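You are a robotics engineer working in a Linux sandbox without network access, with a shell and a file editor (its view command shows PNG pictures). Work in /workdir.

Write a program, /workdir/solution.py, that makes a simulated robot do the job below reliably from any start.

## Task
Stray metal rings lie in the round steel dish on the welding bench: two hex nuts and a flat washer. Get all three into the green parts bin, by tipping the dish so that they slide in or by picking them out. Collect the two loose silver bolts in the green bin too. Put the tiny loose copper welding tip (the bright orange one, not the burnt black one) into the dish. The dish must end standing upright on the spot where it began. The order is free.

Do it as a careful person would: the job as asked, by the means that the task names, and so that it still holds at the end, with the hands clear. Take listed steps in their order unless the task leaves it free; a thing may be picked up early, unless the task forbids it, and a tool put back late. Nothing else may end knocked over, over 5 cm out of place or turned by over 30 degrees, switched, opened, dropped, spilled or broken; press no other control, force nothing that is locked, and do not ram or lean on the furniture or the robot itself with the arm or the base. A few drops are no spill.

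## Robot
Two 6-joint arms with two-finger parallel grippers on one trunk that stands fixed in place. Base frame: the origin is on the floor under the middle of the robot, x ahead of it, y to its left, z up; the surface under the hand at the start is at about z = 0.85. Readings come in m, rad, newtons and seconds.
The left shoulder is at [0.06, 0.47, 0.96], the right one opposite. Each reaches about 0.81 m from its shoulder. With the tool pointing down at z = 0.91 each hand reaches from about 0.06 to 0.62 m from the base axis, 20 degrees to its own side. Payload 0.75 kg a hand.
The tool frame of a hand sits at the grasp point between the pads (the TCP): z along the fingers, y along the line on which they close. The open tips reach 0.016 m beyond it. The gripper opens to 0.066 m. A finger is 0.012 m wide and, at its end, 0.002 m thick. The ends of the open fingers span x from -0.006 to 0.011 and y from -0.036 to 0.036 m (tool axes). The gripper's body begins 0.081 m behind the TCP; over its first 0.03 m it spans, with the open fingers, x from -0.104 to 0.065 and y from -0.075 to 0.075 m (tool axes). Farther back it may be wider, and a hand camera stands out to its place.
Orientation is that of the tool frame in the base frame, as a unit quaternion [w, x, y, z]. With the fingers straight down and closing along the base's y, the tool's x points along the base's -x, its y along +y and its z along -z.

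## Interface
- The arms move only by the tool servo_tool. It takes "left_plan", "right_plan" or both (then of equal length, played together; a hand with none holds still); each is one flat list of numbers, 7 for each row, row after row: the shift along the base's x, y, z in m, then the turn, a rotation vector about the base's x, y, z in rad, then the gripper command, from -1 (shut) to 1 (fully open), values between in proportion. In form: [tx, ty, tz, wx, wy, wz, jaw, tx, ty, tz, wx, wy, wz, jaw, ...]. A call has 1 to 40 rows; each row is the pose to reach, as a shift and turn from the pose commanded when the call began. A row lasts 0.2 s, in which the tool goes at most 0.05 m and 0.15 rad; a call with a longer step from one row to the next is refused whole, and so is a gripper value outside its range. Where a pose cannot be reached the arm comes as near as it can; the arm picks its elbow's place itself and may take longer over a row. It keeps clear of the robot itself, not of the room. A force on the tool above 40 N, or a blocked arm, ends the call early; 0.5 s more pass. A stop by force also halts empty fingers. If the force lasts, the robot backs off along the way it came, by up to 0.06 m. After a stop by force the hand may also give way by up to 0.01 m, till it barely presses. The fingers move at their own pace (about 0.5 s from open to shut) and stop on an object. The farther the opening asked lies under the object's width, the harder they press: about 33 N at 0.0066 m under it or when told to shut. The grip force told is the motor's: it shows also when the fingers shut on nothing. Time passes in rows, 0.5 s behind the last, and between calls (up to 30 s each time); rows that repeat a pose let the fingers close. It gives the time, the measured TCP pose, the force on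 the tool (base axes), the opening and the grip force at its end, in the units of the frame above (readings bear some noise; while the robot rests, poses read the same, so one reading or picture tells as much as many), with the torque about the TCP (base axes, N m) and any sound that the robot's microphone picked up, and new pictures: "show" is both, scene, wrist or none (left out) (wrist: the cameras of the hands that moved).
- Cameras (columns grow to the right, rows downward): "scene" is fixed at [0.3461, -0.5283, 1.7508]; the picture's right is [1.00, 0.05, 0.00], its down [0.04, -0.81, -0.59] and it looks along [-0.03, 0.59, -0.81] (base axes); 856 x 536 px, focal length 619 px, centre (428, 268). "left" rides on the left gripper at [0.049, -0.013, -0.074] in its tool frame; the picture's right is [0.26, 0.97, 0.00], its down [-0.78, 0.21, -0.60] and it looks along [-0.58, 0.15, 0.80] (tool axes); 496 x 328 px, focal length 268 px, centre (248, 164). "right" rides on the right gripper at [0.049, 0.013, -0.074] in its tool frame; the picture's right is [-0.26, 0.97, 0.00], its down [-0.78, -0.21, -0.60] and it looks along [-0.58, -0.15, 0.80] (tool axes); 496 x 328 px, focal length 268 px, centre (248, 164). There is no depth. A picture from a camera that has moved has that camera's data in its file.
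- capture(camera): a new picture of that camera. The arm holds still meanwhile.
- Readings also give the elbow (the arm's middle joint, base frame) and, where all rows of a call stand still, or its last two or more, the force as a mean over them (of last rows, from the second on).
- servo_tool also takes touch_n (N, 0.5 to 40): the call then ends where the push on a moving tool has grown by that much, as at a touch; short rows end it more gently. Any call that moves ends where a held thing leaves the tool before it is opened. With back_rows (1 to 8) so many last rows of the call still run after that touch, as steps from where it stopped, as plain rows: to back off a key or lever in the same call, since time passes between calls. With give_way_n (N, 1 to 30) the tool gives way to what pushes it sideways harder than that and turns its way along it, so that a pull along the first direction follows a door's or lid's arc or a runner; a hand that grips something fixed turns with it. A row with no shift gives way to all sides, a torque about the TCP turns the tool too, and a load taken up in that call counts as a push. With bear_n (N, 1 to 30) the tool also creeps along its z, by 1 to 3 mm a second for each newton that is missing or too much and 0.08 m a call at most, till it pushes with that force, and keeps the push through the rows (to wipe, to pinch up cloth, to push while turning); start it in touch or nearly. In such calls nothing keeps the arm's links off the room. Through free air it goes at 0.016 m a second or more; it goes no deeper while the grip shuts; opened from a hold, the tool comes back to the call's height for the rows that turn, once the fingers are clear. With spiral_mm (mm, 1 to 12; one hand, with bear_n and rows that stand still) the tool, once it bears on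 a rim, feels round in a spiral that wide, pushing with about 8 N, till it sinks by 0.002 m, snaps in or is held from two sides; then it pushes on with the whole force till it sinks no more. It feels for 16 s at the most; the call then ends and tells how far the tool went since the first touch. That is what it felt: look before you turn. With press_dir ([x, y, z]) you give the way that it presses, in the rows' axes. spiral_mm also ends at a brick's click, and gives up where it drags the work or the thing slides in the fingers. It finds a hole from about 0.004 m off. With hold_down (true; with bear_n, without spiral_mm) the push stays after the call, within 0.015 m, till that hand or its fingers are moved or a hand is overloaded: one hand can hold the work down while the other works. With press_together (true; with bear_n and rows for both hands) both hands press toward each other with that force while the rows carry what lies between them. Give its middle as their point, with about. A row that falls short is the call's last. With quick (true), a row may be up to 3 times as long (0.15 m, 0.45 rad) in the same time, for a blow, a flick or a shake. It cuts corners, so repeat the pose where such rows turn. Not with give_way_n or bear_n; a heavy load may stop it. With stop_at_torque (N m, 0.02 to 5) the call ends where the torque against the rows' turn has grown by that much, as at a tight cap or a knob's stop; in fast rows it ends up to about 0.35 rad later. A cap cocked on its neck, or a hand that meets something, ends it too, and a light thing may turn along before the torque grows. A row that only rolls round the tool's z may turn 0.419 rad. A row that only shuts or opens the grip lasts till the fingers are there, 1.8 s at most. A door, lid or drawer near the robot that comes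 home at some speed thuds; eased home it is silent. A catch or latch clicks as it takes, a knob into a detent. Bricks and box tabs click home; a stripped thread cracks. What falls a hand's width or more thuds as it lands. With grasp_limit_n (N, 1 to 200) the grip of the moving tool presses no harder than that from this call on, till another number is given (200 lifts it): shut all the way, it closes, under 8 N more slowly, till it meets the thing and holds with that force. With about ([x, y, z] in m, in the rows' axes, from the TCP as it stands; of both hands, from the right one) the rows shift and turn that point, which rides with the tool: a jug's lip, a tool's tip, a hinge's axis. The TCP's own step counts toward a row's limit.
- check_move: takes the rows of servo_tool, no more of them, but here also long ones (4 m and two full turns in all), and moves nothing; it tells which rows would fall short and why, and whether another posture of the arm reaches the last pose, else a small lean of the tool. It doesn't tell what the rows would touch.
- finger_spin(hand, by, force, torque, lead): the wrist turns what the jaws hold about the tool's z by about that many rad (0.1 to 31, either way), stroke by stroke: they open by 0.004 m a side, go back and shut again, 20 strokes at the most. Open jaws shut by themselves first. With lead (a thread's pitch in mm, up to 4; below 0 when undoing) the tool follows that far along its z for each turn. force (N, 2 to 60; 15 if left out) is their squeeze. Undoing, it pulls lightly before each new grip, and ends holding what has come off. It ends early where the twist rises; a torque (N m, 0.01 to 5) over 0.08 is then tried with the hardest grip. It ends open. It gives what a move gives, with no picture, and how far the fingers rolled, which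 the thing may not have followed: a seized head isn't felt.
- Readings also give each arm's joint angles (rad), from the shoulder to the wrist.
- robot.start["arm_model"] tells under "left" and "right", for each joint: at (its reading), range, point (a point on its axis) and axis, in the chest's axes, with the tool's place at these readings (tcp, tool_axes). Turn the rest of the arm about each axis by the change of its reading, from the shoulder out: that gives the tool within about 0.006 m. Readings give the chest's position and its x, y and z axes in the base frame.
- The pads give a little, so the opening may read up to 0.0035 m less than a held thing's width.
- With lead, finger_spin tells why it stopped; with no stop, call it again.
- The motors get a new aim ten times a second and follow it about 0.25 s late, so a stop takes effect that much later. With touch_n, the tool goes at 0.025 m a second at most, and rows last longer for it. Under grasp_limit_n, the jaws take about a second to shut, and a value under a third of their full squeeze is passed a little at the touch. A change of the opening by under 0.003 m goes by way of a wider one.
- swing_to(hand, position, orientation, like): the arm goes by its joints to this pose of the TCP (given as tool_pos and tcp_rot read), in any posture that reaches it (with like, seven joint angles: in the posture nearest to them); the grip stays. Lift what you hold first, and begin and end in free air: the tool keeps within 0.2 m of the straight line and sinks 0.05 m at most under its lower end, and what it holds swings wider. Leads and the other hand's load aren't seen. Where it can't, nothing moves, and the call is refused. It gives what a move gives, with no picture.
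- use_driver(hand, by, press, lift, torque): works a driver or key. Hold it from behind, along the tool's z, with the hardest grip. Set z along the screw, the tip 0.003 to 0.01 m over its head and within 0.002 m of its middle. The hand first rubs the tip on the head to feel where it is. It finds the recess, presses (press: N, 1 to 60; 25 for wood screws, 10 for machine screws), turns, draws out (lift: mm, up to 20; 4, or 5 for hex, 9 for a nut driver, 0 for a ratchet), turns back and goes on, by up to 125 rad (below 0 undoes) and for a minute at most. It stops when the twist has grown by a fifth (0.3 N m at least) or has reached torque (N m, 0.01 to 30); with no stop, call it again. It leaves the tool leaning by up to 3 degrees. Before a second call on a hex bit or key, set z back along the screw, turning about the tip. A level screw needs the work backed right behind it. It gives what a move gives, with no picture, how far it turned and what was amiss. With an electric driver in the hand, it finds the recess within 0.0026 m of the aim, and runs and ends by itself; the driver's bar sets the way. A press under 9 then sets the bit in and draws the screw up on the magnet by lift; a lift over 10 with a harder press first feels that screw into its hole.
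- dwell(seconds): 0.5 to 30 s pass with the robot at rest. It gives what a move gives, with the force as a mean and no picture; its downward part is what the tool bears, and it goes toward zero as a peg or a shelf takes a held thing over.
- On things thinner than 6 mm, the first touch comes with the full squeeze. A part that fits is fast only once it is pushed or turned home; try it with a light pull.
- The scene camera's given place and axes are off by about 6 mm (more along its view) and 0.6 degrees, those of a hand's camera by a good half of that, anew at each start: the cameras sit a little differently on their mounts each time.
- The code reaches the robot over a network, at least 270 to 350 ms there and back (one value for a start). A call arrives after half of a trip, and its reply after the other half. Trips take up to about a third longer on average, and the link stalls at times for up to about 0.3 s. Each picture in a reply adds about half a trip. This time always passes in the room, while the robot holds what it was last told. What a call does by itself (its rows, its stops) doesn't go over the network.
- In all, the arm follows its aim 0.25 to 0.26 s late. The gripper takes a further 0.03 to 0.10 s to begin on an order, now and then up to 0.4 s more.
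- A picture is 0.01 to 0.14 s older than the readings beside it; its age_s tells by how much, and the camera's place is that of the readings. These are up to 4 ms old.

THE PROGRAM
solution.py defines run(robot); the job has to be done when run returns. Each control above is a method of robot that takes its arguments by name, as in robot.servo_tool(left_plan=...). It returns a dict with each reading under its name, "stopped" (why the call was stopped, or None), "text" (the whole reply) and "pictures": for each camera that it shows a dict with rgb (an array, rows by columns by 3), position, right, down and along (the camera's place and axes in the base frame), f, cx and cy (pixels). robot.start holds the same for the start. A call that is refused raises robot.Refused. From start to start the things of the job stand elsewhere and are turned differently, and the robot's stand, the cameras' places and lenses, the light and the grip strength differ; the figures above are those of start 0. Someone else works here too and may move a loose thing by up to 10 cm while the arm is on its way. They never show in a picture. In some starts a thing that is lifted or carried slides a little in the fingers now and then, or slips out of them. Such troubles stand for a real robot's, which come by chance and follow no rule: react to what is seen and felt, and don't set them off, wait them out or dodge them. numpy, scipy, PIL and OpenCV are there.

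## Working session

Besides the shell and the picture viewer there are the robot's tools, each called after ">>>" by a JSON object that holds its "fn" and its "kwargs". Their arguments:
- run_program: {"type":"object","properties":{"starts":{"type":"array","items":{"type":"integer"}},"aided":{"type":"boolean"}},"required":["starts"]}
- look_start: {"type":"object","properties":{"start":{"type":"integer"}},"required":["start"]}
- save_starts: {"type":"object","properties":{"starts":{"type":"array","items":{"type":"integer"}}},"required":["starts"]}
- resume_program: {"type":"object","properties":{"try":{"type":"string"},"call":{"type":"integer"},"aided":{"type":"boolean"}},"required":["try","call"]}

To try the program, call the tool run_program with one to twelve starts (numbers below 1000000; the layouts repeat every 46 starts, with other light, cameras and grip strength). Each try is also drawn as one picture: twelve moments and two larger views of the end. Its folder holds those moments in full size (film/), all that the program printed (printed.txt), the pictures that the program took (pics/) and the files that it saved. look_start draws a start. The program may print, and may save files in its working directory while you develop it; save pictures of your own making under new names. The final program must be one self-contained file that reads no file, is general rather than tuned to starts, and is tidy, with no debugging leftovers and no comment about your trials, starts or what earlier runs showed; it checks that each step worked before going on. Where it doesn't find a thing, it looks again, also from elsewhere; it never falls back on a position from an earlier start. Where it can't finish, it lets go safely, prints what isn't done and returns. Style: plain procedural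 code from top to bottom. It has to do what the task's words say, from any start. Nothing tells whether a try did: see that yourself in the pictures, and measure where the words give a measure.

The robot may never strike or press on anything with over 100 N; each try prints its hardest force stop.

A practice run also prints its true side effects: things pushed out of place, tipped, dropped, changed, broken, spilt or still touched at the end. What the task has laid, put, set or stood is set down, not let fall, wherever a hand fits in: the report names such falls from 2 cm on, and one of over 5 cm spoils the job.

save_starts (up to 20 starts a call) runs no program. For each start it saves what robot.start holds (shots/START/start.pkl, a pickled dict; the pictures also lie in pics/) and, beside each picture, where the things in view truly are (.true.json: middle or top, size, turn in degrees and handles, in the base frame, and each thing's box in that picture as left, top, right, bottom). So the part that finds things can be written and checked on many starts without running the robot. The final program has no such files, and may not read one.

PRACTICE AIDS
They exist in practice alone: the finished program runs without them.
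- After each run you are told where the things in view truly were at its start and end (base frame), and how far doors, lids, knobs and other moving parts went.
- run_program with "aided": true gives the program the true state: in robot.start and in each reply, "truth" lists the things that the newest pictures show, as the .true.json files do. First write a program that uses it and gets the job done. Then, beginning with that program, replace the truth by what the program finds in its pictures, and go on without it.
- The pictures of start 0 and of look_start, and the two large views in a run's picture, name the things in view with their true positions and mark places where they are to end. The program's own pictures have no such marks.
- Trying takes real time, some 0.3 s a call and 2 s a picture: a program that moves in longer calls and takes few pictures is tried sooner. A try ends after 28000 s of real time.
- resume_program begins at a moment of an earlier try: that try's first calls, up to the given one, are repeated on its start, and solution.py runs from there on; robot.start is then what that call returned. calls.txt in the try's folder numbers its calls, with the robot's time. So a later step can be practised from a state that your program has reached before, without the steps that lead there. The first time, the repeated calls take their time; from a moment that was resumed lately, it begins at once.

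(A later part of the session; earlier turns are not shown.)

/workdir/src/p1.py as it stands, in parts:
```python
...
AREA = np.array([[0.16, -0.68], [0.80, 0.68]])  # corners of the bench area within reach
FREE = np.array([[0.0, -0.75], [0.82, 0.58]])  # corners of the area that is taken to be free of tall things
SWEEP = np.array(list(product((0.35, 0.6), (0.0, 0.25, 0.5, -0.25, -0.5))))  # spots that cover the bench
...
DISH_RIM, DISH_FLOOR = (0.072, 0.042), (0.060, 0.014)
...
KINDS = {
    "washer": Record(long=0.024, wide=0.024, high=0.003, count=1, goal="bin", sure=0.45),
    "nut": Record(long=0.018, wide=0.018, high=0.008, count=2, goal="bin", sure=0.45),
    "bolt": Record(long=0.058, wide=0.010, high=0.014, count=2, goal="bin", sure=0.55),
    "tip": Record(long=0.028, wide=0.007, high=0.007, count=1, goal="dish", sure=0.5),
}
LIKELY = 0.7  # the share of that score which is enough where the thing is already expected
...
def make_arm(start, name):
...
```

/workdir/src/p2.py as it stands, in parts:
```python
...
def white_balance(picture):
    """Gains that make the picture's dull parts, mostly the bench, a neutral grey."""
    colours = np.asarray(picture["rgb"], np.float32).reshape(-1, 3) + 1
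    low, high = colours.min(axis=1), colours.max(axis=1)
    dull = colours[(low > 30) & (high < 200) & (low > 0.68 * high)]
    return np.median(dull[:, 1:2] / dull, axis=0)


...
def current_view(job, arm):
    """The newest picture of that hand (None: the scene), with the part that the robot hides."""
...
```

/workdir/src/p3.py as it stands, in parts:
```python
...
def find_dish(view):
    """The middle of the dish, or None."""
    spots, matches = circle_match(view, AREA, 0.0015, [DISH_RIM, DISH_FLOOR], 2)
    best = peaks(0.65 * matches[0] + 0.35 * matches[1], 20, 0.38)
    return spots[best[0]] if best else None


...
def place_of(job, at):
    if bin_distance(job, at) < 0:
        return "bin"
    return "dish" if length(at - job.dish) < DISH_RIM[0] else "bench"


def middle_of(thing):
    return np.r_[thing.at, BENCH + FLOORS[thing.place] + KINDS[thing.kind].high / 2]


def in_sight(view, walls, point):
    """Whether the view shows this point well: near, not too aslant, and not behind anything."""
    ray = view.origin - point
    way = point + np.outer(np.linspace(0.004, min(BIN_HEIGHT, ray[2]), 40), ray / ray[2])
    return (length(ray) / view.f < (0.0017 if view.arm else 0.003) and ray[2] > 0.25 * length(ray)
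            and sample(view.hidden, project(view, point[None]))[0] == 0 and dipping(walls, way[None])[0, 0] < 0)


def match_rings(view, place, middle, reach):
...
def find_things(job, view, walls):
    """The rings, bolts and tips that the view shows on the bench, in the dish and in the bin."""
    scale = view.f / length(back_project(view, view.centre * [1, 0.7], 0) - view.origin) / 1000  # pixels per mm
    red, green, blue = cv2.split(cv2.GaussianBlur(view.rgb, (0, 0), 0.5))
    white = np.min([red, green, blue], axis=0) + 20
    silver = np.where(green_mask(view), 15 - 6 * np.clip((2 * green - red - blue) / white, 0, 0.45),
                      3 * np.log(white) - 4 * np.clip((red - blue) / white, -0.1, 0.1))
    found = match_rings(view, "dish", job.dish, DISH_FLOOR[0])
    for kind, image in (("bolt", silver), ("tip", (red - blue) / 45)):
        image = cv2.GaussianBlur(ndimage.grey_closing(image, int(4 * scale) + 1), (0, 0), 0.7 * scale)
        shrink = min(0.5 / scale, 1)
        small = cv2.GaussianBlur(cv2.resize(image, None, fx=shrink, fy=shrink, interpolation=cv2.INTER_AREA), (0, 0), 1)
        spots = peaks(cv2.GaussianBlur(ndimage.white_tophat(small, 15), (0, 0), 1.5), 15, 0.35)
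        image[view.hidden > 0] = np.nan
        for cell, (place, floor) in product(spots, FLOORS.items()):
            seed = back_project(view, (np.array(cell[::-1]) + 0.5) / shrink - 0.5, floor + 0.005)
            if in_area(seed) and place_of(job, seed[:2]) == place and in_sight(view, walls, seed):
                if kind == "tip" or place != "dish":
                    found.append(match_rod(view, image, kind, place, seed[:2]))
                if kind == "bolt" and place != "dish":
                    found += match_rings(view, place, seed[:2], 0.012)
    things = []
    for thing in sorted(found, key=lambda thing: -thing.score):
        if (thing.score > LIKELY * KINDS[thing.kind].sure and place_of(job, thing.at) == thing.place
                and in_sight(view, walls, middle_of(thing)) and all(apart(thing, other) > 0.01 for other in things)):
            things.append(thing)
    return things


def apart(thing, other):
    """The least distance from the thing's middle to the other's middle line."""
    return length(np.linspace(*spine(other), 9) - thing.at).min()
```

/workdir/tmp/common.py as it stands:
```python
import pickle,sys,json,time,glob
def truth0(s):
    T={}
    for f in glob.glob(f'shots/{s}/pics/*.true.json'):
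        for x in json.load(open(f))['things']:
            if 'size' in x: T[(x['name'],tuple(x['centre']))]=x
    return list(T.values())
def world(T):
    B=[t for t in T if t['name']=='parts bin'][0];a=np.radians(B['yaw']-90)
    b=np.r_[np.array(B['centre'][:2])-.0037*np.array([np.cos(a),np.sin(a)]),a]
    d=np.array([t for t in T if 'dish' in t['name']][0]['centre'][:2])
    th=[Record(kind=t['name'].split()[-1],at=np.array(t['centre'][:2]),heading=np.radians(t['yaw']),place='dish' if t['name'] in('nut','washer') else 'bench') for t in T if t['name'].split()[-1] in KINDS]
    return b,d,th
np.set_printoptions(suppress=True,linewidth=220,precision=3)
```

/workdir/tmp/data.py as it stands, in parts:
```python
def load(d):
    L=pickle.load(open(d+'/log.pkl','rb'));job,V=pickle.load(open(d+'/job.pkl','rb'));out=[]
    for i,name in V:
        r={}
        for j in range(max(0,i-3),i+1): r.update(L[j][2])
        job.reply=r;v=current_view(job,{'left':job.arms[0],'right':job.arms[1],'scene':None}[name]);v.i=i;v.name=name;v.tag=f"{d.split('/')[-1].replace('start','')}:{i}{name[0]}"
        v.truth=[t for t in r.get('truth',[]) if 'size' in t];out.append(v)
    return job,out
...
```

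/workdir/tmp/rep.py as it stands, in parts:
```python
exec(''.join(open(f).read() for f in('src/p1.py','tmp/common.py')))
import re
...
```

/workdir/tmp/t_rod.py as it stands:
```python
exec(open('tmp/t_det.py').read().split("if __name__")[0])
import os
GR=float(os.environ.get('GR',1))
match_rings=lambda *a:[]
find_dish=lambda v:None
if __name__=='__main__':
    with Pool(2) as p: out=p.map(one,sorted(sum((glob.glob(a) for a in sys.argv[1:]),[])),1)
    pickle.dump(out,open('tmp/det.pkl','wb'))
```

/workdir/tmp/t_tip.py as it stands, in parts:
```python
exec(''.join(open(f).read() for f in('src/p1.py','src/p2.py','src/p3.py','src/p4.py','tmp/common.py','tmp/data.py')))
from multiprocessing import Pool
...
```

```bash
cd /workdir; export OMP_NUM_THREADS=1 OPENBLAS_NUM_THREADS=1; grep EDGE runs/01[34]*/notes.txt | awk '{print $1,$3}' | tr '\n' ' '; cp -r src bak/src_014
python - <<'E'
import re
p='src/p3.py';s=open(p).read()
s=s.replace('''    found = match_rings(view, "dish", job.dish, DISH_FLOOR[0])
    for kind, image in (("bolt", silver), ("tip", (red - blue) / 45)):''','''    copper = np.minimum(5 * np.log((red + 80) / (blue + 80)), 2)
    found = match_rings(view, "dish", job.dish, DISH_FLOOR[0])
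    for kind, image in (("bolt", silver), ("tip", copper)):''')
s=s.replace('''        if (thing.score > LIKELY * KINDS[thing.kind].sure and place_of(job, thing.at) == thing.place
                and in_sight(view, walls, middle_of(thing)) and all(apart(thing, other) > 0.01 for other in things)):''','''        if (thing.score > LIKELY * KINDS[thing.kind].sure and place_of(job, thing.at) == thing.place
                and -0.01 < thing.at[0] - job.edge < FRONT and in_sight(view, walls, middle_of(thing))
                and all(apart(thing, other) > 0.01 for other in things)):''')
open(p,'w').write(s)
p='src/p1.py';s=open(p).read()
s=s.replace('''FREE = np.array(''','''FRONT = 0.52  # depth of the bench's front part; the torch and the welding work lie behind it
FREE = np.array(''')
open(p,'w').write(s)
E
time python tmp/t_rod.py 'runs/014*' >/dev/null && python tmp/s_rod.py; python tmp/rep.py 'runs/014*'
```

```text
runs/014_start15/notes.txt:[42] 0.28200000000000014 runs/014_start19/notes.txt:[43] 0.27400000000000013 runs/014_start24/notes.txt:[42] 0.23400000000000012 runs/014_start26/notes.txt:[41] 0.23400000000000012 runs/014_start27/notes.txt:[42] 0.2200000000000001 runs/014_start28/notes.txt:[40] 0.22600000000000012 runs/014_start29/notes.txt:[42] 0.22600000000000012 runs/014_start30/notes.txt:[41] 0.22200000000000011 bolt near 68 miss 0 wrong 0 pct [0.3  0.39 0.42 0.5  0.74] false [0.47, 0.43, 0.43, 0.42, 0.42, 0.41, 0.41, 0.4]
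bolt far 25 miss 4 wrong 0 pct [0.33 0.36 0.44 0.55 0.78] false [0.6, 0.53, 0.44, 0.42, 0.41, 0.41, 0.39, 0.37]
bolt scene 89 miss 2 wrong 0 pct [0.24 0.28 0.42 0.69 0.92] false [0.74, 0.73, 0.72, 0.72, 0.72, 0.71, 0.66, 0.66]
bolt bin 18 miss 0 wrong 0 pct [0.3  0.3  0.32 0.5  0.65] false [0.39, 0.39, 0.37, 0.36, 0.34, 0.33, 0.3, 0.3]
tip near 51 miss 0 wrong 0 pct [0.22 0.38 0.47 0.83 0.91] false [0.34, 0.34, 0.33, 0.33, 0.32, 0.32, 0.32, 0.32]
tip far 35 miss 0 wrong 0 pct [0.25 0.39 0.48 0.64 0.83] false [0.34, 0.33, 0.32, 0.32, 0.3, 0.3, 0.3, 0.29]
tip scene 68 miss 0 wrong 0 pct [0.43 0.63 0.65 0.82 0.86] false [0.32, 0.32, 0.32, 0.32, 0.32, 0.32, 0.31, 0.31]
tip bin 0 miss 0 wrong 0 pct [0. 0. 0. 0. 0.] false []
== runs/014_start15 calls 495 views 23 plans 12 miss [1.9 3.5 6.8] binchk min 141 worst [192   3] ['[0.87, 1.88]']
  55 PLAN washer [ 0.4235 -0.09 ] left [-25. -34. 3.] 0.0 0.038 0.25 bin [0.4228 0.0479] [-108. -21. 2.] 0.003 0.04
  80 SETBACK the fingers missed the washer | TOUCH 0.012 [ 0.4 -2.1 -2.4] 6.3 rot [ 0.2 -0.5 -0.4] GAP washer 0.0
  80    truth dish moved [ 1. -7.  0.] to [ 0.421 -0.112  0.871]
  104 SETBACK the washer is not seen where it was
  138 SETBACK stopped in row 4 (right hand): the held thing left the tool; the commanded pose is now the measured one
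  161 SETBACK the washer is not seen where it was
  169 PLAN washer [ 0.4715 -0.097 ] right [ 30. -19. 1.] 0.0 0.038 0.3 bench [ 0.334 -0.051] [ 11. -49. -15.] 0.009 0.31
  332 PLAN bolt [0.4219 0.4506] left [-154. 1. -0.] -0.0 0.038 0.05 bin [0.4718 0.0706] [-109. -1. 0.] 0.001 0.06
  336    truth bolt moved [-56.   5.   0.] to [0.361 0.452 0.859]
  348 SETBACK the fingers missed the bolt | TOUCH 0.012 [ 0.5 1.5 -2.3] 3.3 rot [-0.3 0.4 0.2] GAP bolt 0.0
== runs/014_start19 calls 407 views 19 plans 9 miss [1.5 2.9 5.4] binchk min 164 worst [215   0] ['[0.92, 1.75]']
  56 PLAN washer [ 0.5015 -0.1785] right [-81. 3. 0.] 0.0 0.038 0.05 bin [ 0.5654 -0.0179] [-84. 12. 27.] 0.033 0.71
  139 PLAN nut [ 0.3274 -0.2747] right [-130. 2. 0.] 0.0 0.033 0.07 bin [ 0.5791 -0.0304] [-78. -1. 37.] 0.04 0.75
  182 PLAN nut [ 0.479 -0.2175] right [38. 13. 1.] 0.0 0.033 0.07 bin [ 0.5685 -0.0204] [-85. 12. 28.] 0.033 0.69
  191 SETBACK the nut is not seen where it was
  241 PLAN bolt [0.6212 0.147 ] left [-60. -23. 1.] 0.003 0.038 0.11 bin [ 0.4821 -0.0149] [102. 24. -0.] 0.054 1.13
  319 PLAN bolt [ 0.3495 -0.1975] right [-172. 1. 0.] -0.0 0.038 0.05 bin [0.5742 0.024 ] [ 94. -20. -37.] 0.024 0.45
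  338 !! servo_tool stopped in row 1 (right hand): the force on the tool passed its limit at 40 N (the rea
== runs/014_start24 calls 443 views 21 plans 11 miss [1.7 3.1 5. ] binchk min 83 worst [182   0] ['[0.92, 1.98]']
  128 PLAN nut [ 0.439 -0.2305] right [-47. -5. 0.] 0.0 0.033 0.05 bench [ 0.283 -0.0789] [-10. -3. 0.] 0.0 0.09
  132    truth nut moved [-48.  30.   0.] to [ 0.389 -0.19   0.868]
  145 SETBACK the fingers missed the nut | TOUCH 0.012 [ 0.8 0.1 -4.5] 2.0 rot [-0.1 -0.2 -0.1] GAP nut 0.0
  164 SETBACK the nut needs another grasp
  174 PLAN nut [ 0.3885 -0.188 ] right [-38. -6. 1.] 0.0 0.033 0.15 bin [0.4024 0.0784] [-106. 19. 4.] 0.02 0.46
  231    truth dish moved [3. 0. 0.] to [ 0.416 -0.2    0.871]
  294    truth nut moved [  18.   30. -165.] to [0.395 0.084 0.861]
  393 SETBACK the tip is not seen where it was
== runs/014_start26 calls 398 views 19 plans 9 miss [2.2 3.9 5.9] binchk min 194 worst [212   0] ['[0.84, 1.71]']
  105 !! servo_tool stopped in row 1 (left hand): the force on the tool passed its limit at 40 N (the read
== runs/014_start27 calls 294 views 18 plans 6 miss [1.1 2.3 5.9] binchk min 43 worst [153   0] ['[0.76, 1.62]']
  144    truth dish moved [3. 4. 0.] to [ 0.373 -0.228  0.871]
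  282 SETBACK no hand can take the tip from where it lies to the dish
== runs/014_start28 calls 321 views 17 plans 7 miss [1.2 2.1 4.7] binchk min 172 worst [221   0] ['[0.94, 1.87]']
  265    truth tip moved [-56. -21.   0.] to [ 0.529 -0.312  0.853]
  266 SETBACK the tip has been moved
== runs/014_start29 calls 494 views 29 plans 11 miss [1.3 3.1 6.3] binchk min 48 worst [106  10] ['[0.79, 1.57]']
  119 SETBACK stopped in row 6 (left hand): the held thing left the tool; the commanded pose is now the measured one
  279 PLAN bolt [0.2971 0.1697] left [111. 1. 0.] 0.001 0.038 0.05 bin [0.4529 0.0364] [103. 3. -1.] 0.004 0.11
  288    truth bolt moved [80.  4.  0.] to [0.375 0.176 0.859]
  289    truth bolt moved [15.  0.  0.] to [0.39  0.176 0.859]
  300 SETBACK the fingers missed the bolt | TOUCH 0.012 [-0.3 0.6 -3. ] 2.0 rot [0. 0.1 0.1] GAP bolt 0.0
  307 SETBACK no hand can take the bolt from where it lies to the bin
  315 move right 1 miss [ -0.2 3.9 -20.5] lag [ 3. -44. -8. -8. 5. -2.] [1 1 0 0 1 0] [4.0, 17.0, 0.6] 0.066
  375 SETBACK stopped in row 9 (left hand): the held thing left the tool; the commanded pose is now the measured one
  387 PLAN bolt [0.4025 0.1478] left [-71. -18. 0.] -0.001 0.038 0.2 bin [0.4736 0.0432] [107. 5. -13.] 0.015 0.38
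  431 SETBACK no hand can take the bolt from where it lies to the bin
  483 SETBACK the tip is not seen where it was
== runs/014_start30 calls 363 views 21 plans 7 miss [2.2 3.8 6.3] binchk min 154 worst [190   0] ['[0.86, 1.54]']
  93 PLAN nut [ 0.389 -0.0925] left [-58. -22. -1.] 0.0 0.033 0.06 bin [0.4099 0.1956] [-49. -19. -7.] 0.002 0.02
  102    truth nut moved [-33.  40.   0.] to [ 0.361 -0.049  0.868]
  114 SETBACK the fingers missed the nut | TOUCH 0.012 [ 1.1 0.2 -1. ] 5.1 rot [ 0.1 -0.2 -0.5] GAP nut 0.0
  143    truth dish moved [ 3. -2.  0.] to [ 0.373 -0.071  0.871]
  259 !! servo_tool stopped in row 1 (left hand): the force on the tool passed its limit at 40 N (the read
real	3m55.445s
user	7m38.159s
sys	0m2.705s
```

View /workdir/tmp/v.png

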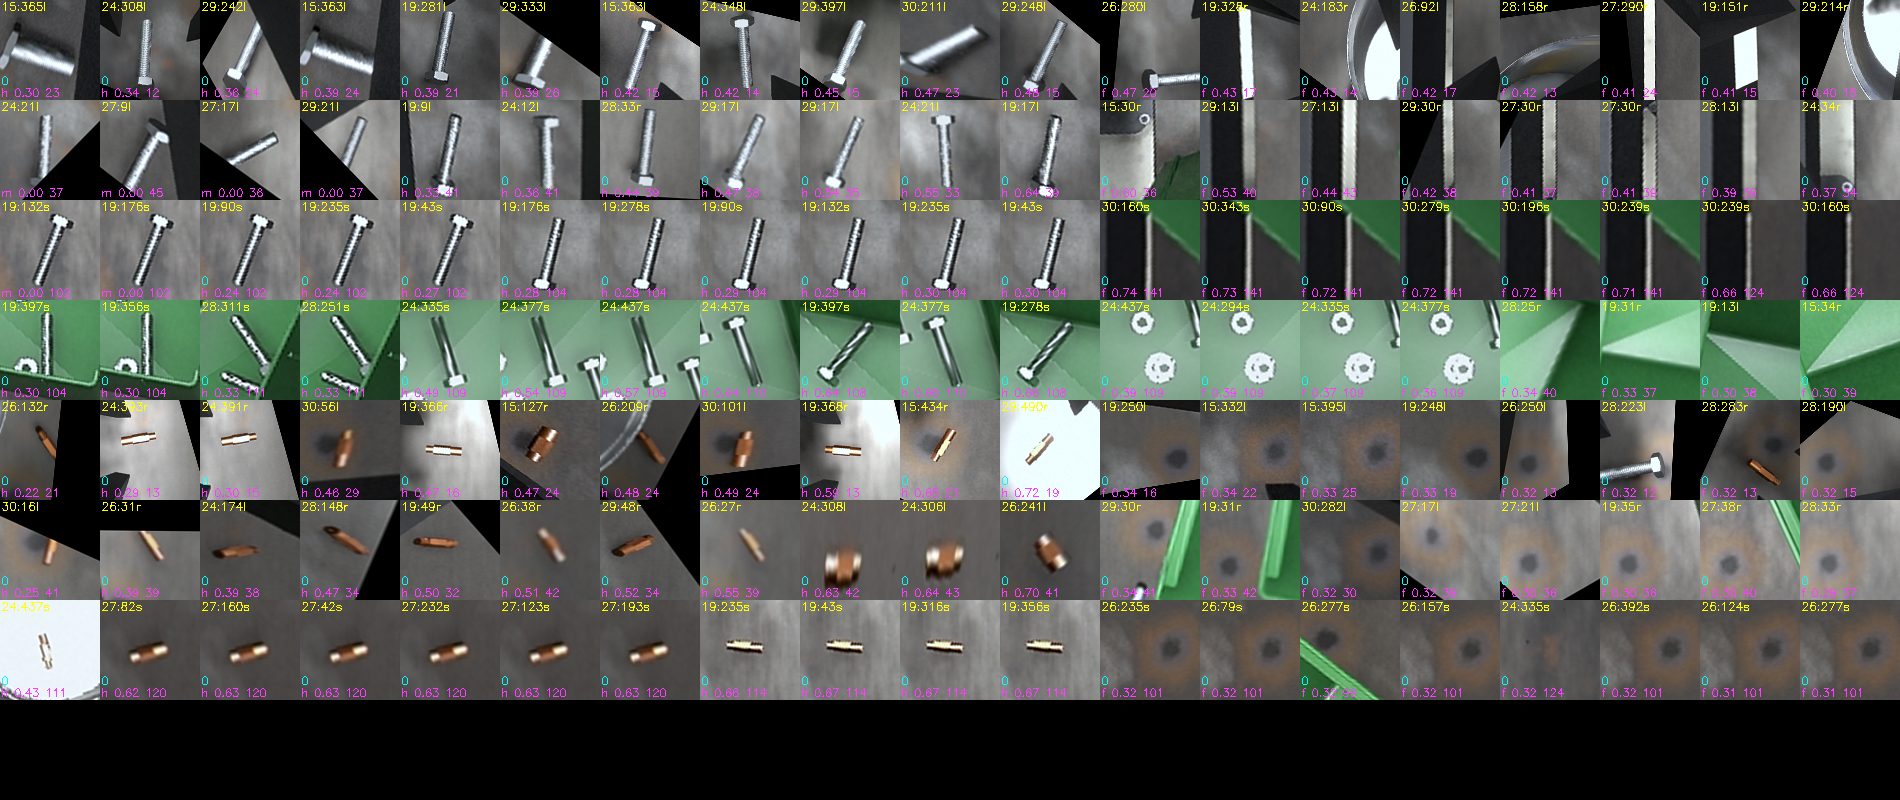

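```bash
cd /workdir; export OMP_NUM_THREADS=1 OPENBLAS_NUM_THREADS=1; python tmp/show.py 014_15:55-104 | cut -c1-220; sed -n '/^\[55\] PLAN/,/^\[81\]/p' runs/014_start15/notes.txt | cut -c1-170; grep -h -A12 "PLAN washer" runs/01[234]*/notes.txt >/dev/null; for f in runs/01[234]*/notes.txt; do awk -v f=$f '/PLAN washer/{p=$0} /GAP washer/{print substr(f,6,12), substr(p,1,80), $NF}' $f; done
```

```text
014_start15 [55] SEEN right dish [ 0.4255 -0.11  ] washer dish [ 0.424 -0.09 ] 0.75; nut dish [ 0.447 -0.13 ] 0.73; nut dish [ 0.4   -0.129] 0.67; tip bench [ 0.576 -0.037] 0.59
014_start15 [65] SEEN left dish [ 0.4255 -0.104 ] washer dish [ 0.425 -0.084] 0.98; nut dish [ 0.402 -0.123] 0.67; nut dish [ 0.448 -0.123] 0.39
014_start15 [67] SEEN left dish None washer dish [ 0.425 -0.084] 0.89; nut dish [ 0.402 -0.123] 0.68
014_start15 [78] SEEN left dish None washer dish [ 0.427 -0.084] 0.84
014_start15 [86] SEEN right dish [ 0.4225 -0.116 ] nut dish [ 0.45  -0.137] 0.59; nut dish [ 0.402 -0.138] 0.49
014_start15 [95] SEEN right dish [ 0.424 -0.113] washer dish [ 0.464 -0.099] 0.92; nut dish [ 0.4   -0.136] 0.55
014_start15 [102] SEEN right dish None nut dish [ 0.404 -0.136] 0.83
014_start15 [104] SEEN right dish None nut dish [ 0.403 -0.136] 0.69
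[55] PLAN washer [ 0.4235 -0.09  ] left [-25. -34.   3.] 0.0 0.038 0.25 bin [0.4228 0.0479] [-108.  -21.    2.] 0.003 0.04
[55] travel right [ 0.23 -0.47  1.06] top 1.0 t 159.9
[56]    move right 2 miss [ 0.3  0.9 -2.4] lag [  1. -50. -11.  -0.   3.   2.] [1 0 0 0 1 0] [0.2, -0.7, -8.8] 0.0659
[58]    move right 1 miss [ 0.3 -0.  -1. ] lag [-10. -18.  -2.   3.   7.  -5.] [0 0 1 0 1 1] [10.4, 1.8, 5.5] 0.0659
[58] travel left [ 0.389 -0.077  0.933] top 1.03 t 178.5
[61]    move left 1 miss [-2.9  1.9  1.2] lag [  0.  10. -40.   1.   3.   3.] [0 1 0 1 0 0] [-9.8, 24.5, -6.0] 0.0381
[62] BINCHECK 178 0
[64]    move left 5 miss [ 0.4  0.2 -0.1] lag [  1. -12.  10.   9. -11.  -3.] [1 1 1 1 0 0] [1.9, -5.7, 7.2] 0.0381
[65] SEEN left dish [ 0.4255 -0.104 ] washer dish [ 0.425 -0.084] 0.98; nut dish [ 0.402 -0.123] 0.67; nut dish [ 0.448 -0.123] 0.39
[66]    move left 2 miss [-1.2  0.3  0.2] lag [  5.  -7. -15.   0.  -9.   4.] [1 1 0 1 0 1] [-12.1, 25.5, -0.5] 0.0381
[67] SEEN left dish None washer dish [ 0.425 -0.084] 0.89; nut dish [ 0.402 -0.123] 0.68
[68]    move left 2 miss [ 0.2  3.4 -4.4] lag [  0.  -4. -18.   1.   1.   2.] [1 1 1 1 0 0] [-12.4, 28.1, -1.0] 0.0381
[69]    creep [0.9 1.3 2. ] 0.0 [-11.3, 23.1, 1.4]
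[70]    creep [ 0.1 -0.1  0.6] 0.0 [-12.6, 27.9, -0.6]
[71]    creep [ 1.  -1.7  1.5] 2.9 [1.0, -1.6, 5.6]
[72]    creep [-0.1 -2.  -0.7] 0.0 [-2.1, 6.6, 4.5]
[73]    creep [-0.2 -1.8 -2.7] 0.0 [-8.7, 19.5, 1.1]
[74]    creep [-0.4 -1.7 -3.4] 1.3 [0.3, -1.6, 5.3]
[75]    creep [-0.2 -1.6 -3.3] 3.4 [2.1, -7.7, 7.8]
[76]    creep [ 0.4 -2.1 -2.4] 6.3 [6.0, -17.6, 10.2]
[76] TOUCH 0.012 [ 0.4 -2.1 -2.4] 6.3 rot [ 0.2 -0.5 -0.4]
[78] SEEN left dish None washer dish [ 0.427 -0.084] 0.84
[78] AIM washer True -34.0 -2.4 0.5 [2. 0.]
[79] GAP washer 0.0
[80] SETBACK the fingers missed the washer
[80] VIEW right [ 0.4235 -0.09  ] 0.2 0.13
[80] travel left [0.23 0.47 1.06] top 1.03 t 212.7
[81]    move left 8 miss [1.5 0.2 0. ] lag [ -1. -56.  -2.   4.  -3.   0.] [1 0 0 0 1 1] [5.5, -8.9, -4.1] 0.0381
012_start10/ [52] PLAN washer [ 0.369 -0.246] right [-94.   0.   0.] 0.0 0.038 0.04 bin [ 0.3 0.0228
012_start11/ [49] PLAN washer [ 0.3675 -0.3755] right [137.   0.  -0.] 0.0 0.038 0.04 bin [ 0 0.0224
012_start12/ [46] PLAN washer [ 0.3655 -0.176 ] right [-92.  -0.   0.] 0.0 0.038 0.05 bin [0. 0.0227
012_start2/n [48] PLAN washer [ 0.37  -0.178] right [-91.   0.   0.] 0.0 0.038 0.05 bin [0.49 0.023
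012_start5/n [51] PLAN washer [ 0.412 -0.179] right [-91.   3.   0.] 0.0 0.038 0.05 bin [ 0.4 0.0228
012_start6/n [47] PLAN washer [ 0.4295 -0.1975] right [139.  -1.  -0.] 0.0 0.038 0.05 bin [0. 0.0223
012_start8/n [45] PLAN washer [ 0.4315 -0.132 ] right [-95.   0.  -0.] 0.0 0.038 0.05 bin [0. 0.0228
012_start9/n [63] PLAN washer [ 0.4225 -0.081 ] left [-51. -25.   3.] 0.0 0.038 0.18 bin [0.5 0.0221
013_start13/ [52] PLAN washer [ 0.318 -0.18 ] right [-84.   0.  -0.] 0.0 0.038 0.04 bin [0.38 0.0225
013_start15/ [53] PLAN washer [ 0.424  -0.0885] left [-26. -33.   3.] 0.0 0.038 0.23 bin [0.4 0.0
013_start15/ [90] PLAN washer [ 0.4595 -0.1105] left [156.  43.   2.] 0.0 0.038 0.31 bin [0.4 0.0
013_start15/ [122] PLAN washer [ 0.4645 -0.099 ] right [-158.    8.   -0.] 0.0 0.038 0.12 ben 0.0224
013_start15/ [164] PLAN washer [ 0.3039 -0.0507] left [157.   3.   0.] 0.0 0.038 0.07 bin [0. 0.0224
013_start16/ [54] PLAN washer [ 0.373  -0.0425] left [-59. -10.  -0.] 0.0 0.038 0.01 bin [0.3 0.0226
013_start17/ [50] PLAN washer [ 0.3695 -0.1445] right [-89.   0.   0.] 0.0 0.038 0.05 bin [0. 0.0229
013_start18/ [52] PLAN washer [ 0.3635 -0.2675] right [-91.  -0.   0.] 0.0 0.038 0.04 bin [ 0 0.023
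013_start19/ [50] PLAN washer [ 0.5    -0.1795] right [120.  -2.  -0.] 0.0 0.038 0.05 bin [0. 0.023
013_start20/ [57] PLAN washer [ 0.425 -0.002] left [95.  8. -2.] 0.0 0.038 0.06 bin [0.4411 0 0.023
013_start21/ [56] PLAN washer [ 0.3815 -0.057 ] left [-82. -14.   1.] 0.0 0.038 0.08 bin [0.3 0.0
013_start21/ [82] PLAN washer [ 0.376 -0.07 ] left [133.  14.  -0.] 0.0 0.038 0.09 bin [0.343 0.0222
013_start22/ [52] PLAN washer [ 0.541  -0.2315] right [-90.   3.  -0.] 0.0 0.038 0.05 bin [ 0 0.0227
013_start23/ [57] PLAN washer [ 0.3705 -0.2285] right [-93.   0.   0.] 0.0 0.038 0.04 bin [ 0 0.0227
013_start24/ [49] PLAN washer [ 0.414  -0.1875] right [-180.   -0.    0.] 0.0 0.038 0.05 benc 0.023
013_start24/ [87] PLAN washer [ 0.3068 -0.0791] left [-16. -18.   2.] 0.0 0.038 0.09 bin [0.3 0.0
013_start24/ [114] PLAN washer [ 0.3116 -0.0836] left [165.  16.  -0.] 0.0 0.038 0.12 bin [0. 0.022
013_start25/ [48] PLAN washer [ 0.421 -0.155] right [-95.  -0.   0.] 0.0 0.038 0.05 bench [ 0 0.0226
013_start25/ [85] PLAN washer [ 0.304  -0.0272] left [166.   0.   0.] 0.0 0.038 0.04 bin [0.4 0.0229
014_start15/ [55] PLAN washer [ 0.4235 -0.09  ] left [-25. -34.   3.] 0.0 0.038 0.25 bin [0.4 0.0
014_start15/ [115] PLAN washer [ 0.468  -0.0935] right [ 26. -17.  -1.] 0.0 0.038 0.17 bench  0.0203
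014_start15/ [169] PLAN washer [ 0.4715 -0.097 ] right [ 30. -19.   1.] 0.0 0.038 0.3 bench [ 0.0224
014_start15/ [210] PLAN washer [ 0.3364 -0.0485] left [161.   9.  -2.] 0.0 0.038 0.15 bin [0. 0.0224
014_start19/ [56] PLAN washer [ 0.5015 -0.1785] right [-81.   3.   0.] 0.0 0.038 0.05 bin [ 0 0.0224
014_start24/ [48] PLAN washer [ 0.413 -0.191] right [-93.  -0.   0.] 0.0 0.038 0.04 bench [ 0 0.0227
014_start24/ [86] PLAN washer [ 0.2896 -0.0765] left [164.  13.  -1.] 0.0 0.038 0.06 bin [0.4 0.0227
014_start26/ [47] PLAN washer [ 0.423 -0.18 ] right [-97.   0.   0.] 0.0 0.038 0.05 bench [0. 0.0228
014_start26/ [85] PLAN washer [0.2984 0.0515] left [75.  0. -0.] 0.0 0.038 0.05 bin [0.4967 0 0.0228
014_start27/ [48] PLAN washer [ 0.3635 -0.2135] right [-82.  -0.   0.] 0.0 0.038 0.04 bin [0. 0.0226
014_start28/ [55] PLAN washer [ 0.366 -0.326] right [119.   0.  -0.] 0.0 0.038 0.04 bin [ 0.4 0.0228
014_start29/ [55] PLAN washer [ 0.3975 -0.188 ] right [-92.  -0.   0.] 0.0 0.038 0.04 bench [ 0.0229
014_start29/ [98] PLAN washer [ 0.2784 -0.0714] left [149.   5.   0.] 0.0 0.038 0.05 bin [ 0. 0.0222
014_start29/ [131] PLAN washer [ 0.2793 -0.07  ] left [  2. -10.  -1.] 0.0 0.038 0.12 bin [ 0 0.022
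014_start30/ [56] PLAN washer [ 0.364  -0.0475] left [-95. -11.   1.] 0.0 0.038 0.07 bin [0.4 0.0224
```

View /workdir/tmp/v.png

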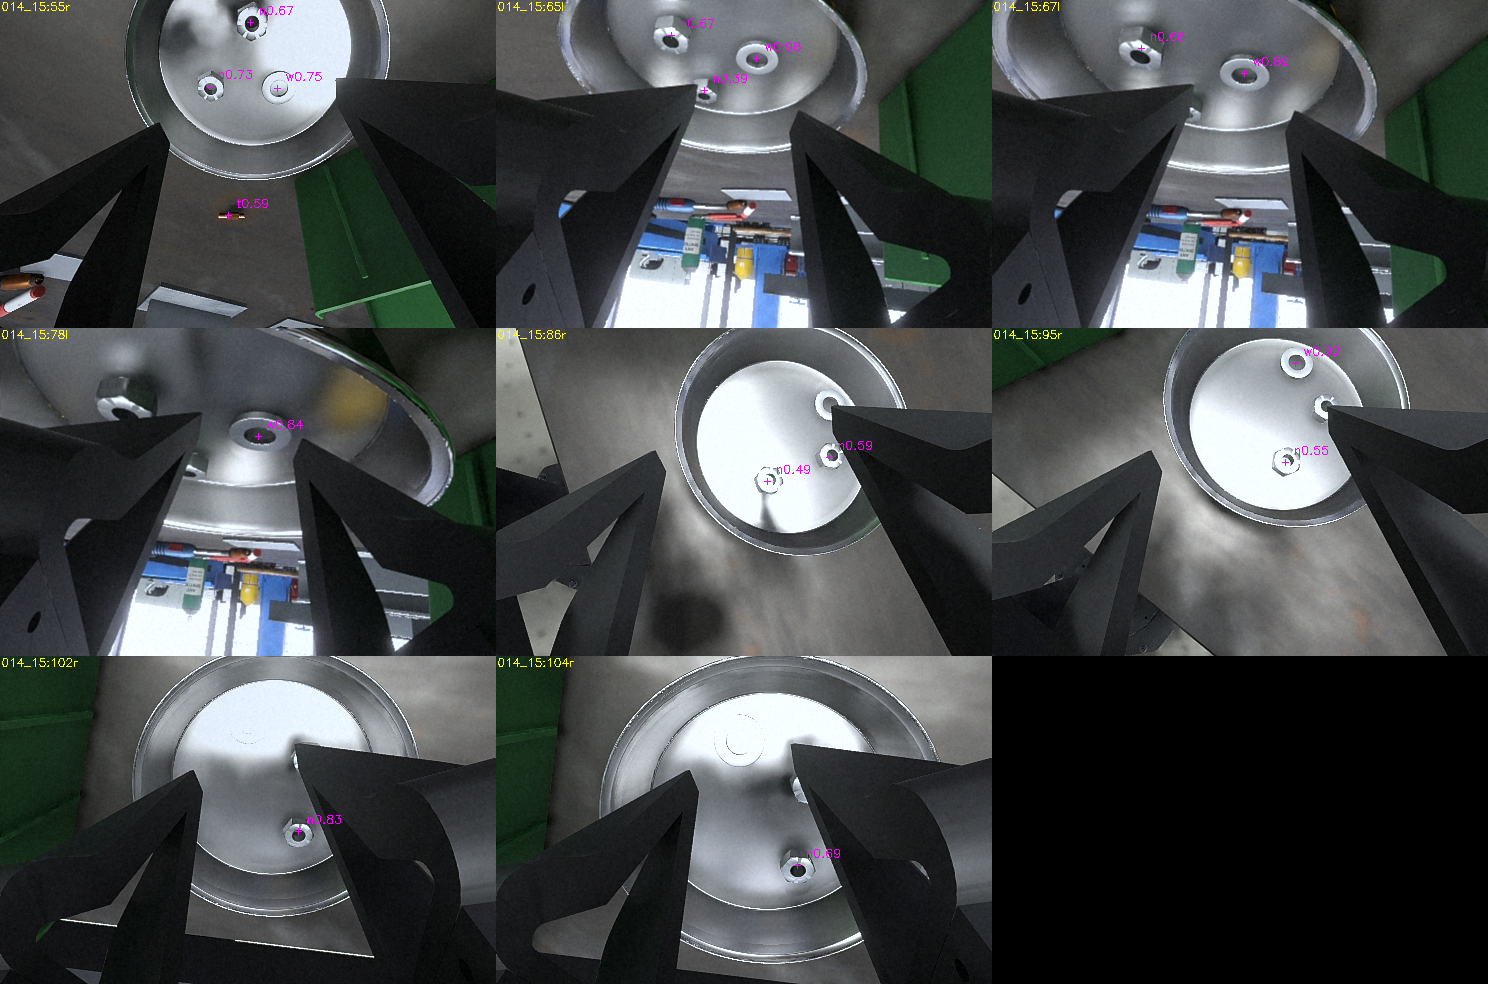

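```bash
cd /workdir; cat > tmp/looks.py <<'E'
import re,glob,sys,numpy as np,collections
C=collections.Counter()
for f in sorted(glob.glob(sys.argv[1]+'/notes.txt')):
    cur=None
    for l in open(f):
        m=re.match(r'\[(\d+)\] PLAN (\w+) \[([^\]]*)\]',l)
        if m: cur=[m[2],np.fromstring(m[3],sep=' '),'',m[1]]
        elif cur and 'SEEN' in l:
            cur[2]+='Y' if any(k==cur[0] and np.linalg.norm(np.fromstring(at,sep=' ')-cur[1])<.025 for k,pl,at,sc in re.findall(r'(\w+) (bench|dish|bin) \[([^\]]*)\] ([\d.]+)',l)) else '-'
        elif cur and ('GAP' in l or 'SETBACK' in l):
            res='ok' if 'GAP' in l and float(l.split()[-1])>.002 else l.split(']',1)[1].strip()[:50]
            C[(cur[2][:3],res=='ok')]+=1
            if cur[2][:3]!='YYY' or res!='ok': print(f[5:17],cur[3],cur[0],cur[2],res)
            cur=None
print(C)
E
python tmp/looks.py 'runs/01[34]*' | grep -v "^013.* YY ok"
```

```text
013_start13/ 258 bolt -- SETBACK the bolt is not seen where it was
013_start13/ 312 tip -Y ok
013_start15/ 53 washer YY GAP washer 0.0
013_start15/ 90 washer YY GAP washer 0.0
013_start19/ 576 tip -Y ok
013_start19/ 1052 bolt -- ok
013_start19/ 1181 bolt -- SETBACK the bolt is not seen where it was
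013_start19/ 1284 bolt -- SETBACK the bolt is not seen where it was
013_start19/ 1301 bolt Y- ok
013_start19/ 1342 bolt -- SETBACK the bolt is not seen where it was
013_start20/ 215 bolt -- SETBACK the bolt is not seen where it was
013_start21/ 56 washer YY GAP washer 0.0
013_start21/ 82 washer -Y ok
013_start22/ 132 nut Y- SETBACK the nut is not seen where it was
013_start22/ 302 bolt -Y ok
013_start22/ 414 tip -Y ok
013_start24/ 87 washer YY GAP washer 0.0
014_start15/ 55 washer YYY GAP washer 0.0
014_start15/ 95 washer -- SETBACK the washer is not seen where it was
014_start15/ 149 washer -- SETBACK the washer is not seen where it was
014_start15/ 332 bolt Y-- GAP bolt 0.0
014_start19/ 182 nut -- SETBACK the nut is not seen where it was
014_start24/ 128 nut Y-- GAP nut 0.0
014_start24/ 155 nut YY SETBACK the nut needs another grasp
014_start24/ 300 bolt Y-- ok
014_start24/ 383 tip -- SETBACK the tip is not seen where it was
014_start28/ 257 tip Y- SETBACK the tip has been moved
014_start29/ 279 bolt Y-- GAP bolt 0.0
014_start29/ 475 tip -- SETBACK the tip is not seen where it was
014_start30/ 93 nut Y-- GAP nut 0.0
Counter({('YY', True): 103, ('YYY', True): 59, ('--', False): 10, ('-Y', True): 5, ('YY', False): 5, ('Y--', False): 4, ('Y-', False): 2, ('--', True): 1, ('Y-', True): 1, ('YYY', False): 1, ('Y--', True): 1})
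```

```bash
cd /workdir; export OMP_NUM_THREADS=1 OPENBLAS_NUM_THREADS=1; python tmp/rep.py 'runs/01[0123]*' 2>&1 | grep -E "^==|truth" | cut -c1-110
```

```text
== runs/010_start0 calls 419 views 24 plans 12 miss [ 3.5 10.5 21.5] binchk min 0 worst [0 0] ['[0.94, 1.64]']
  117    truth dish moved [1. 3. 0.] to [ 0.371 -0.176  0.871]
  177    truth dish moved [1. 3. 0.] to [ 0.372 -0.173  0.871]
== runs/010_start14 calls 287 views 18 plans 7 miss [ 3.5 12.2 21.8] binchk min 0 worst [0 0] ['[0.79, 1.93]']
  46    truth bin moved [49. 58.  0.] to [0.435 0.222 0.912]
  62    truth bin moved [3. 5. 0.] to [0.438 0.227 0.912]
  180    truth nut moved [  75.  306. -109.] to [0.453 0.245 0.858]
  278    truth bolt moved [ -35.    7. -161.] to [0.381 0.246 0.863]
== runs/010_start7 calls 301 views 19 plans 8 miss [ 4.  10.7 22.3] binchk min 0 worst [0 0] ['[1.01, 1.96]']
  79    truth washer moved [14. -2.  0.] to [ 0.37  -0.076  0.865]
  80    truth washer moved [15. -2.  0.] to [ 0.385 -0.078  0.865]
== runs/011_start1 calls 519 views 34 plans 11 miss [1.2 2.6 5.6] binchk min 181 worst [181   2] ['[0.85, 1.92
  168    truth dish moved [5. 6. 0.] to [ 0.425 -0.152  0.871]
  353    truth bin moved [-3.  0.  0.] to [0.529 0.118 0.912]
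== runs/011_start14 calls 350 views 20 plans 8 miss [1.6 3.4 5.9] binchk min 79 worst [169   0] ['[0.83, 1.98]
  227    truth nut moved [ -29.  193. -146.] to [0.348 0.139 0.858]
  337    truth bolt moved [ -74.    9. -146.] to [0.331 0.18  0.863]
== runs/011_start3 calls 351 views 22 plans 8 miss [1.8 3.8 4.7] binchk min 10 worst [79  0] ['[0.74, 2.0]']
  337    truth bolt moved [ -38. -242. -180.] to [ 0.426 -0.008  0.861]
== runs/011_start4 calls 331 views 19 plans 7 miss [1.5 2.9 7.2] binchk min 190 worst [226   0] ['[0.92, 1.61]
  99    truth nut moved [-30.  46.   0.] to [ 0.364 -0.006  0.868]
  318    truth bolt moved [  58. -214. -149.] to [0.449 0.183 0.863]
== runs/012_start10 calls 315 views 17 plans 6 miss [1.4 2.4 5.1] binchk min 87 worst [142   0] ['[0.72, 2.14]
  70    truth dish moved [4. 0. 0.] to [ 0.374 -0.265  0.871]
== runs/012_start11 calls 370 views 19 plans 8 miss [1.5 2.7 5. ] binchk min 201 worst [228   0] ['[0.82, 2.22
  95    truth nut moved [-19.  52.   0.] to [ 0.375 -0.357  0.868]
== runs/012_start12 calls 292 views 17 plans 6 miss [2.  3.7 5.6] binchk min 190 worst [225   0] ['[1.05, 2.03
  61    truth dish moved [3. 0. 0.] to [ 0.373 -0.197  0.871]
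== runs/012_start2 calls 337 views 18 plans 7 miss [1.3 2.7 6.5] binchk min 204 worst [245   0] ['[0.88, 1.77]
  95    truth nut moved [33. 31.  0.] to [ 0.381 -0.186  0.868]
  323    truth nut moved [ 108.  192. -178.] to [0.487 0.002 0.861]
== runs/012_start5 calls 311 views 17 plans 6 miss [1.8 3.5 4.9] binchk min 155 worst [207   0] ['[0.71, 1.86]
== runs/012_start6 calls 363 views 21 plans 7 miss [1.6 3.  5.6] binchk min 43 worst [118   5] ['[0.98, 2.22]'
  145    truth dish moved [2. 2. 0.] to [ 0.422 -0.215  0.871]
  216    truth bolt moved [26. 57.  0.] to [0.402 0.305 0.859]
  349    truth bolt moved [ -19. -242. -161.] to [0.383 0.063 0.863]
== runs/012_start8 calls 290 views 17 plans 6 miss [1.5 2.6 7.6] binchk min 153 worst [161   0] ['[0.81, 2.11]
  59    truth dish moved [4. 1. 0.] to [ 0.435 -0.149  0.871]
== runs/012_start9 calls 349 views 19 plans 8 miss [1.6 2.9 6.5] binchk min 170 worst [213 203] ['[0.9, 1.87]'
  56    truth bin moved [-73.  34.   0.] to [0.458 0.176 0.912]
== runs/013_start13 calls 355 views 24 plans 7 miss [1.3 2.1 2.8] binchk min 102 worst [154   0] ['[0.99, 2.11
  108    truth dish moved [3. 4. 0.] to [ 0.319 -0.196  0.871]
== runs/013_start15 calls 444 views 21 plans 10 miss [1.8 3.5 5.3] binchk min 143 worst [177   0] ['[0.86, 1.9
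  75    truth dish moved [ 0. -4.  0.] to [ 0.42  -0.109  0.871]
== runs/013_start16 calls 292 views 17 plans 6 miss [1.3 2.  3.4] binchk min 168 worst [196   2] ['[0.82, 1.94
== runs/013_start17 calls 344 views 21 plans 7 miss [1.1 2.  3.9] binchk min 79 worst [136   0] ['[0.86, 1.96]
== runs/013_start18 calls 273 views 17 plans 6 miss [1.2 2.  3.5] binchk min 189 worst [190   0] ['[0.78, 2.14
  66    truth dish moved [4. 0. 0.] to [ 0.374 -0.279  0.871]
  148    truth nut moved [ -11.  297. -160.] to [ 0.387 -0.001  0.861]
== runs/013_start19 calls 1446 views 54 plans 34 miss [1.3 2.8 4.9] binchk min 162 worst [213   0] ['[0.83, 1.
  107    truth dish moved [2. 2. 0.] to [ 0.51  -0.198  0.871]
  1291    truth bolt moved [ 18. -47.   0.] to [ 0.324 -0.265  0.859]
== runs/013_start20 calls 324 views 18 plans 7 miss [1.6 2.9 5.7] binchk min 96 worst [96  0] ['[0.97, 1.95]']
  221    truth bolt moved [40. 32.  0.] to [0.601 0.35  0.859]
== runs/013_start21 calls 325 views 17 plans 7 miss [1.6 3.  5.9] binchk min 193 worst [221   0] ['[0.99, 1.76
== runs/013_start22 calls 458 views 21 plans 11 miss [1.7 3.8 6.7] binchk min 186 worst [230   0] ['[0.83, 1.7
  110    truth dish moved [2. 2. 0.] to [ 0.544 -0.248  0.871]
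  140    truth nut moved [46. 37.  0.] to [ 0.564 -0.233  0.868]
== runs/013_start23 calls 297 views 17 plans 6 miss [1.8 3.1 4.8] binchk min 181 worst [220   0] ['[0.91, 1.84
  150    truth dish moved [2. 4. 0.] to [ 0.372 -0.242  0.871]
== runs/013_start24 calls 419 views 22 plans 9 miss [1.6 3.5 5.3] binchk min 70 worst [143   2] ['[0.81, 1.96]
  64    truth dish moved [ 0. -3.  0.] to [ 0.413 -0.203  0.871]
  306    truth nut moved [ -15.   24. -178.] to [0.38  0.051 0.858]
== runs/013_start25 calls 416 views 20 plans 10 miss [1.6 3.2 6.5] binchk min 62 worst [216   0] ['[0.8, 1.79]
```

```bash
cd /workdir; export OMP_NUM_THREADS=1 OPENBLAS_NUM_THREADS=1; cat tmp/common.py; cat > tmp/t_home.py <<'E'
exec(''.join(open(f).read() for f in('src/p1.py','src/p2.py','src/p3.py','src/p4.py','tmp/common.py')))
import json
for s in range(36):
    st=pickle.load(open(f'shots/{s}/start.pkl','rb'))
    job=Record(reply=st,arms=[make_arm(st,n) for n in('left','right')],gains={n:white_balance(p) for n,p in st['pictures'].items()},scene_error=np.zeros(6))
    T=[t for f in glob.glob(f'shots/{s}/pics/*.true.json') for t in json.load(open(f))['things'] if 'dish' in t['name']][0]['centre'][:2]
    p=find_dish(current_view(job,None));print(s,None if p is None else ((p-T)*1e3).round(),end='; ')
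E
python tmp/t_home.py; grep HOME runs/01[34]*/notes.txt
```

```text
import pickle,sys,json,time,glob
def truth0(s):
    T={}
    for f in glob.glob(f'shots/{s}/pics/*.true.json'):
        for x in json.load(open(f))['things']:
            if 'size' in x: T[(x['name'],tuple(x['centre']))]=x
    return list(T.values())
def world(T):
    B=[t for t in T if t['name']=='parts bin'][0];a=np.radians(B['yaw']-90)
    b=np.r_[np.array(B['centre'][:2])-.0037*np.array([np.cos(a),np.sin(a)]),a]
    d=np.array([t for t in T if 'dish' in t['name']][0]['centre'][:2])
    th=[Record(kind=t['name'].split()[-1],at=np.array(t['centre'][:2]),heading=np.radians(t['yaw']),place='dish' if t['name'] in('nut','washer') else 'bench') for t in T if t['name'].split()[-1] in KINDS]
    return b,d,th
np.set_printoptions(suppress=True,linewidth=220,precision=3)
0 [-12.   9.]; 1 [19.  7.]; 2 [12.  8.]; 3 [  1. -11.]; 4 [-4. 12.]; 5 [5. 7.]; 6 [-2. 11.]; 7 [ 9. -3.]; 8 [-1.  8.]; 9 [4. 1.]; 10 [-10.  -4.]; 11 [33. -0.]; 12 [-13.   1.]; 13 [-4. -9.]; 14 [14.  3.]; 15 [  4. -11.]; 16 [  9. -12.]; 17 [ 3. -7.]; 18 [-10.  -4.]; 19 [ 3. -0.]; 20 [-9. 14.]; 21 [-3.  8.]; 22 [5. 0.]; 23 [ 5. -4.]; 24 [-4.  6.]; 25 [10. -5.]; 26 [13.  9.]; 27 [3. 0.]; 28 [ -6. -12.]; 29 [-17.   1.]; 30 [-3. -5.]; 31 [-0. -6.]; 32 [-3.  3.]; 33 [18.  2.]; 34 [11.  5.]; 35 [3. 4.]; runs/013_start13/notes.txt:[352] HOME [ 0.3175 -0.203 ] [ 0.3235 -0.197 ]
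runs/013_start15/notes.txt:[441] HOME [ 0.421  -0.1115] [ 0.4255 -0.113 ]
runs/013_start16/notes.txt:[289] HOME [ 0.3715 -0.0635] [ 0.376  -0.0635]
runs/013_start17/notes.txt:[340] HOME [ 0.3685 -0.161 ] [ 0.373 -0.161]
runs/013_start18/notes.txt:[270] HOME [ 0.364 -0.287] [ 0.3715 -0.2855]
runs/013_start19/notes.txt:[1442] HOME [ 0.4975 -0.1985] [ 0.505 -0.197]
runs/013_start20/notes.txt:[321] HOME [ 0.4285 -0.023 ] [ 0.424 -0.029]
runs/013_start21/notes.txt:[322] HOME [ 0.382 -0.077] [ 0.3775 -0.086 ]
runs/013_start22/notes.txt:[454] HOME [ 0.541 -0.254] [ 0.5455 -0.248 ]
runs/013_start23/notes.txt:[293] HOME [ 0.367 -0.248] [ 0.376  -0.2465]
runs/013_start24/notes.txt:[416] HOME [ 0.4165 -0.2135] [ 0.415 -0.209]
runs/013_start25/notes.txt:[413] HOME [ 0.4255 -0.176 ] [ 0.4255 -0.176 ]
runs/014_start15/notes.txt:[492] HOME [ 0.427 -0.11 ] [ 0.4285 -0.1145]
runs/014_start19/notes.txt:[403] HOME [ 0.499 -0.2  ] [ 0.5065 -0.197 ]
runs/014_start24/notes.txt:[440] HOME [ 0.4165 -0.2165] [ 0.4165 -0.2075]
runs/014_start26/notes.txt:[395] HOME [ 0.421 -0.2  ] [ 0.4285 -0.1985]
runs/014_start27/notes.txt:[290] HOME [ 0.361 -0.236] [ 0.367 -0.23 ]
runs/014_start28/notes.txt:[317] HOME [ 0.367  -0.3455] [ 0.3685 -0.347 ]
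runs/014_start29/notes.txt:[490] HOME [ 0.397  -0.2075] [ 0.3985 -0.2045]
runs/014_start30/notes.txt:[359] HOME [ 0.3625 -0.068 ] [ 0.37  -0.074]
```

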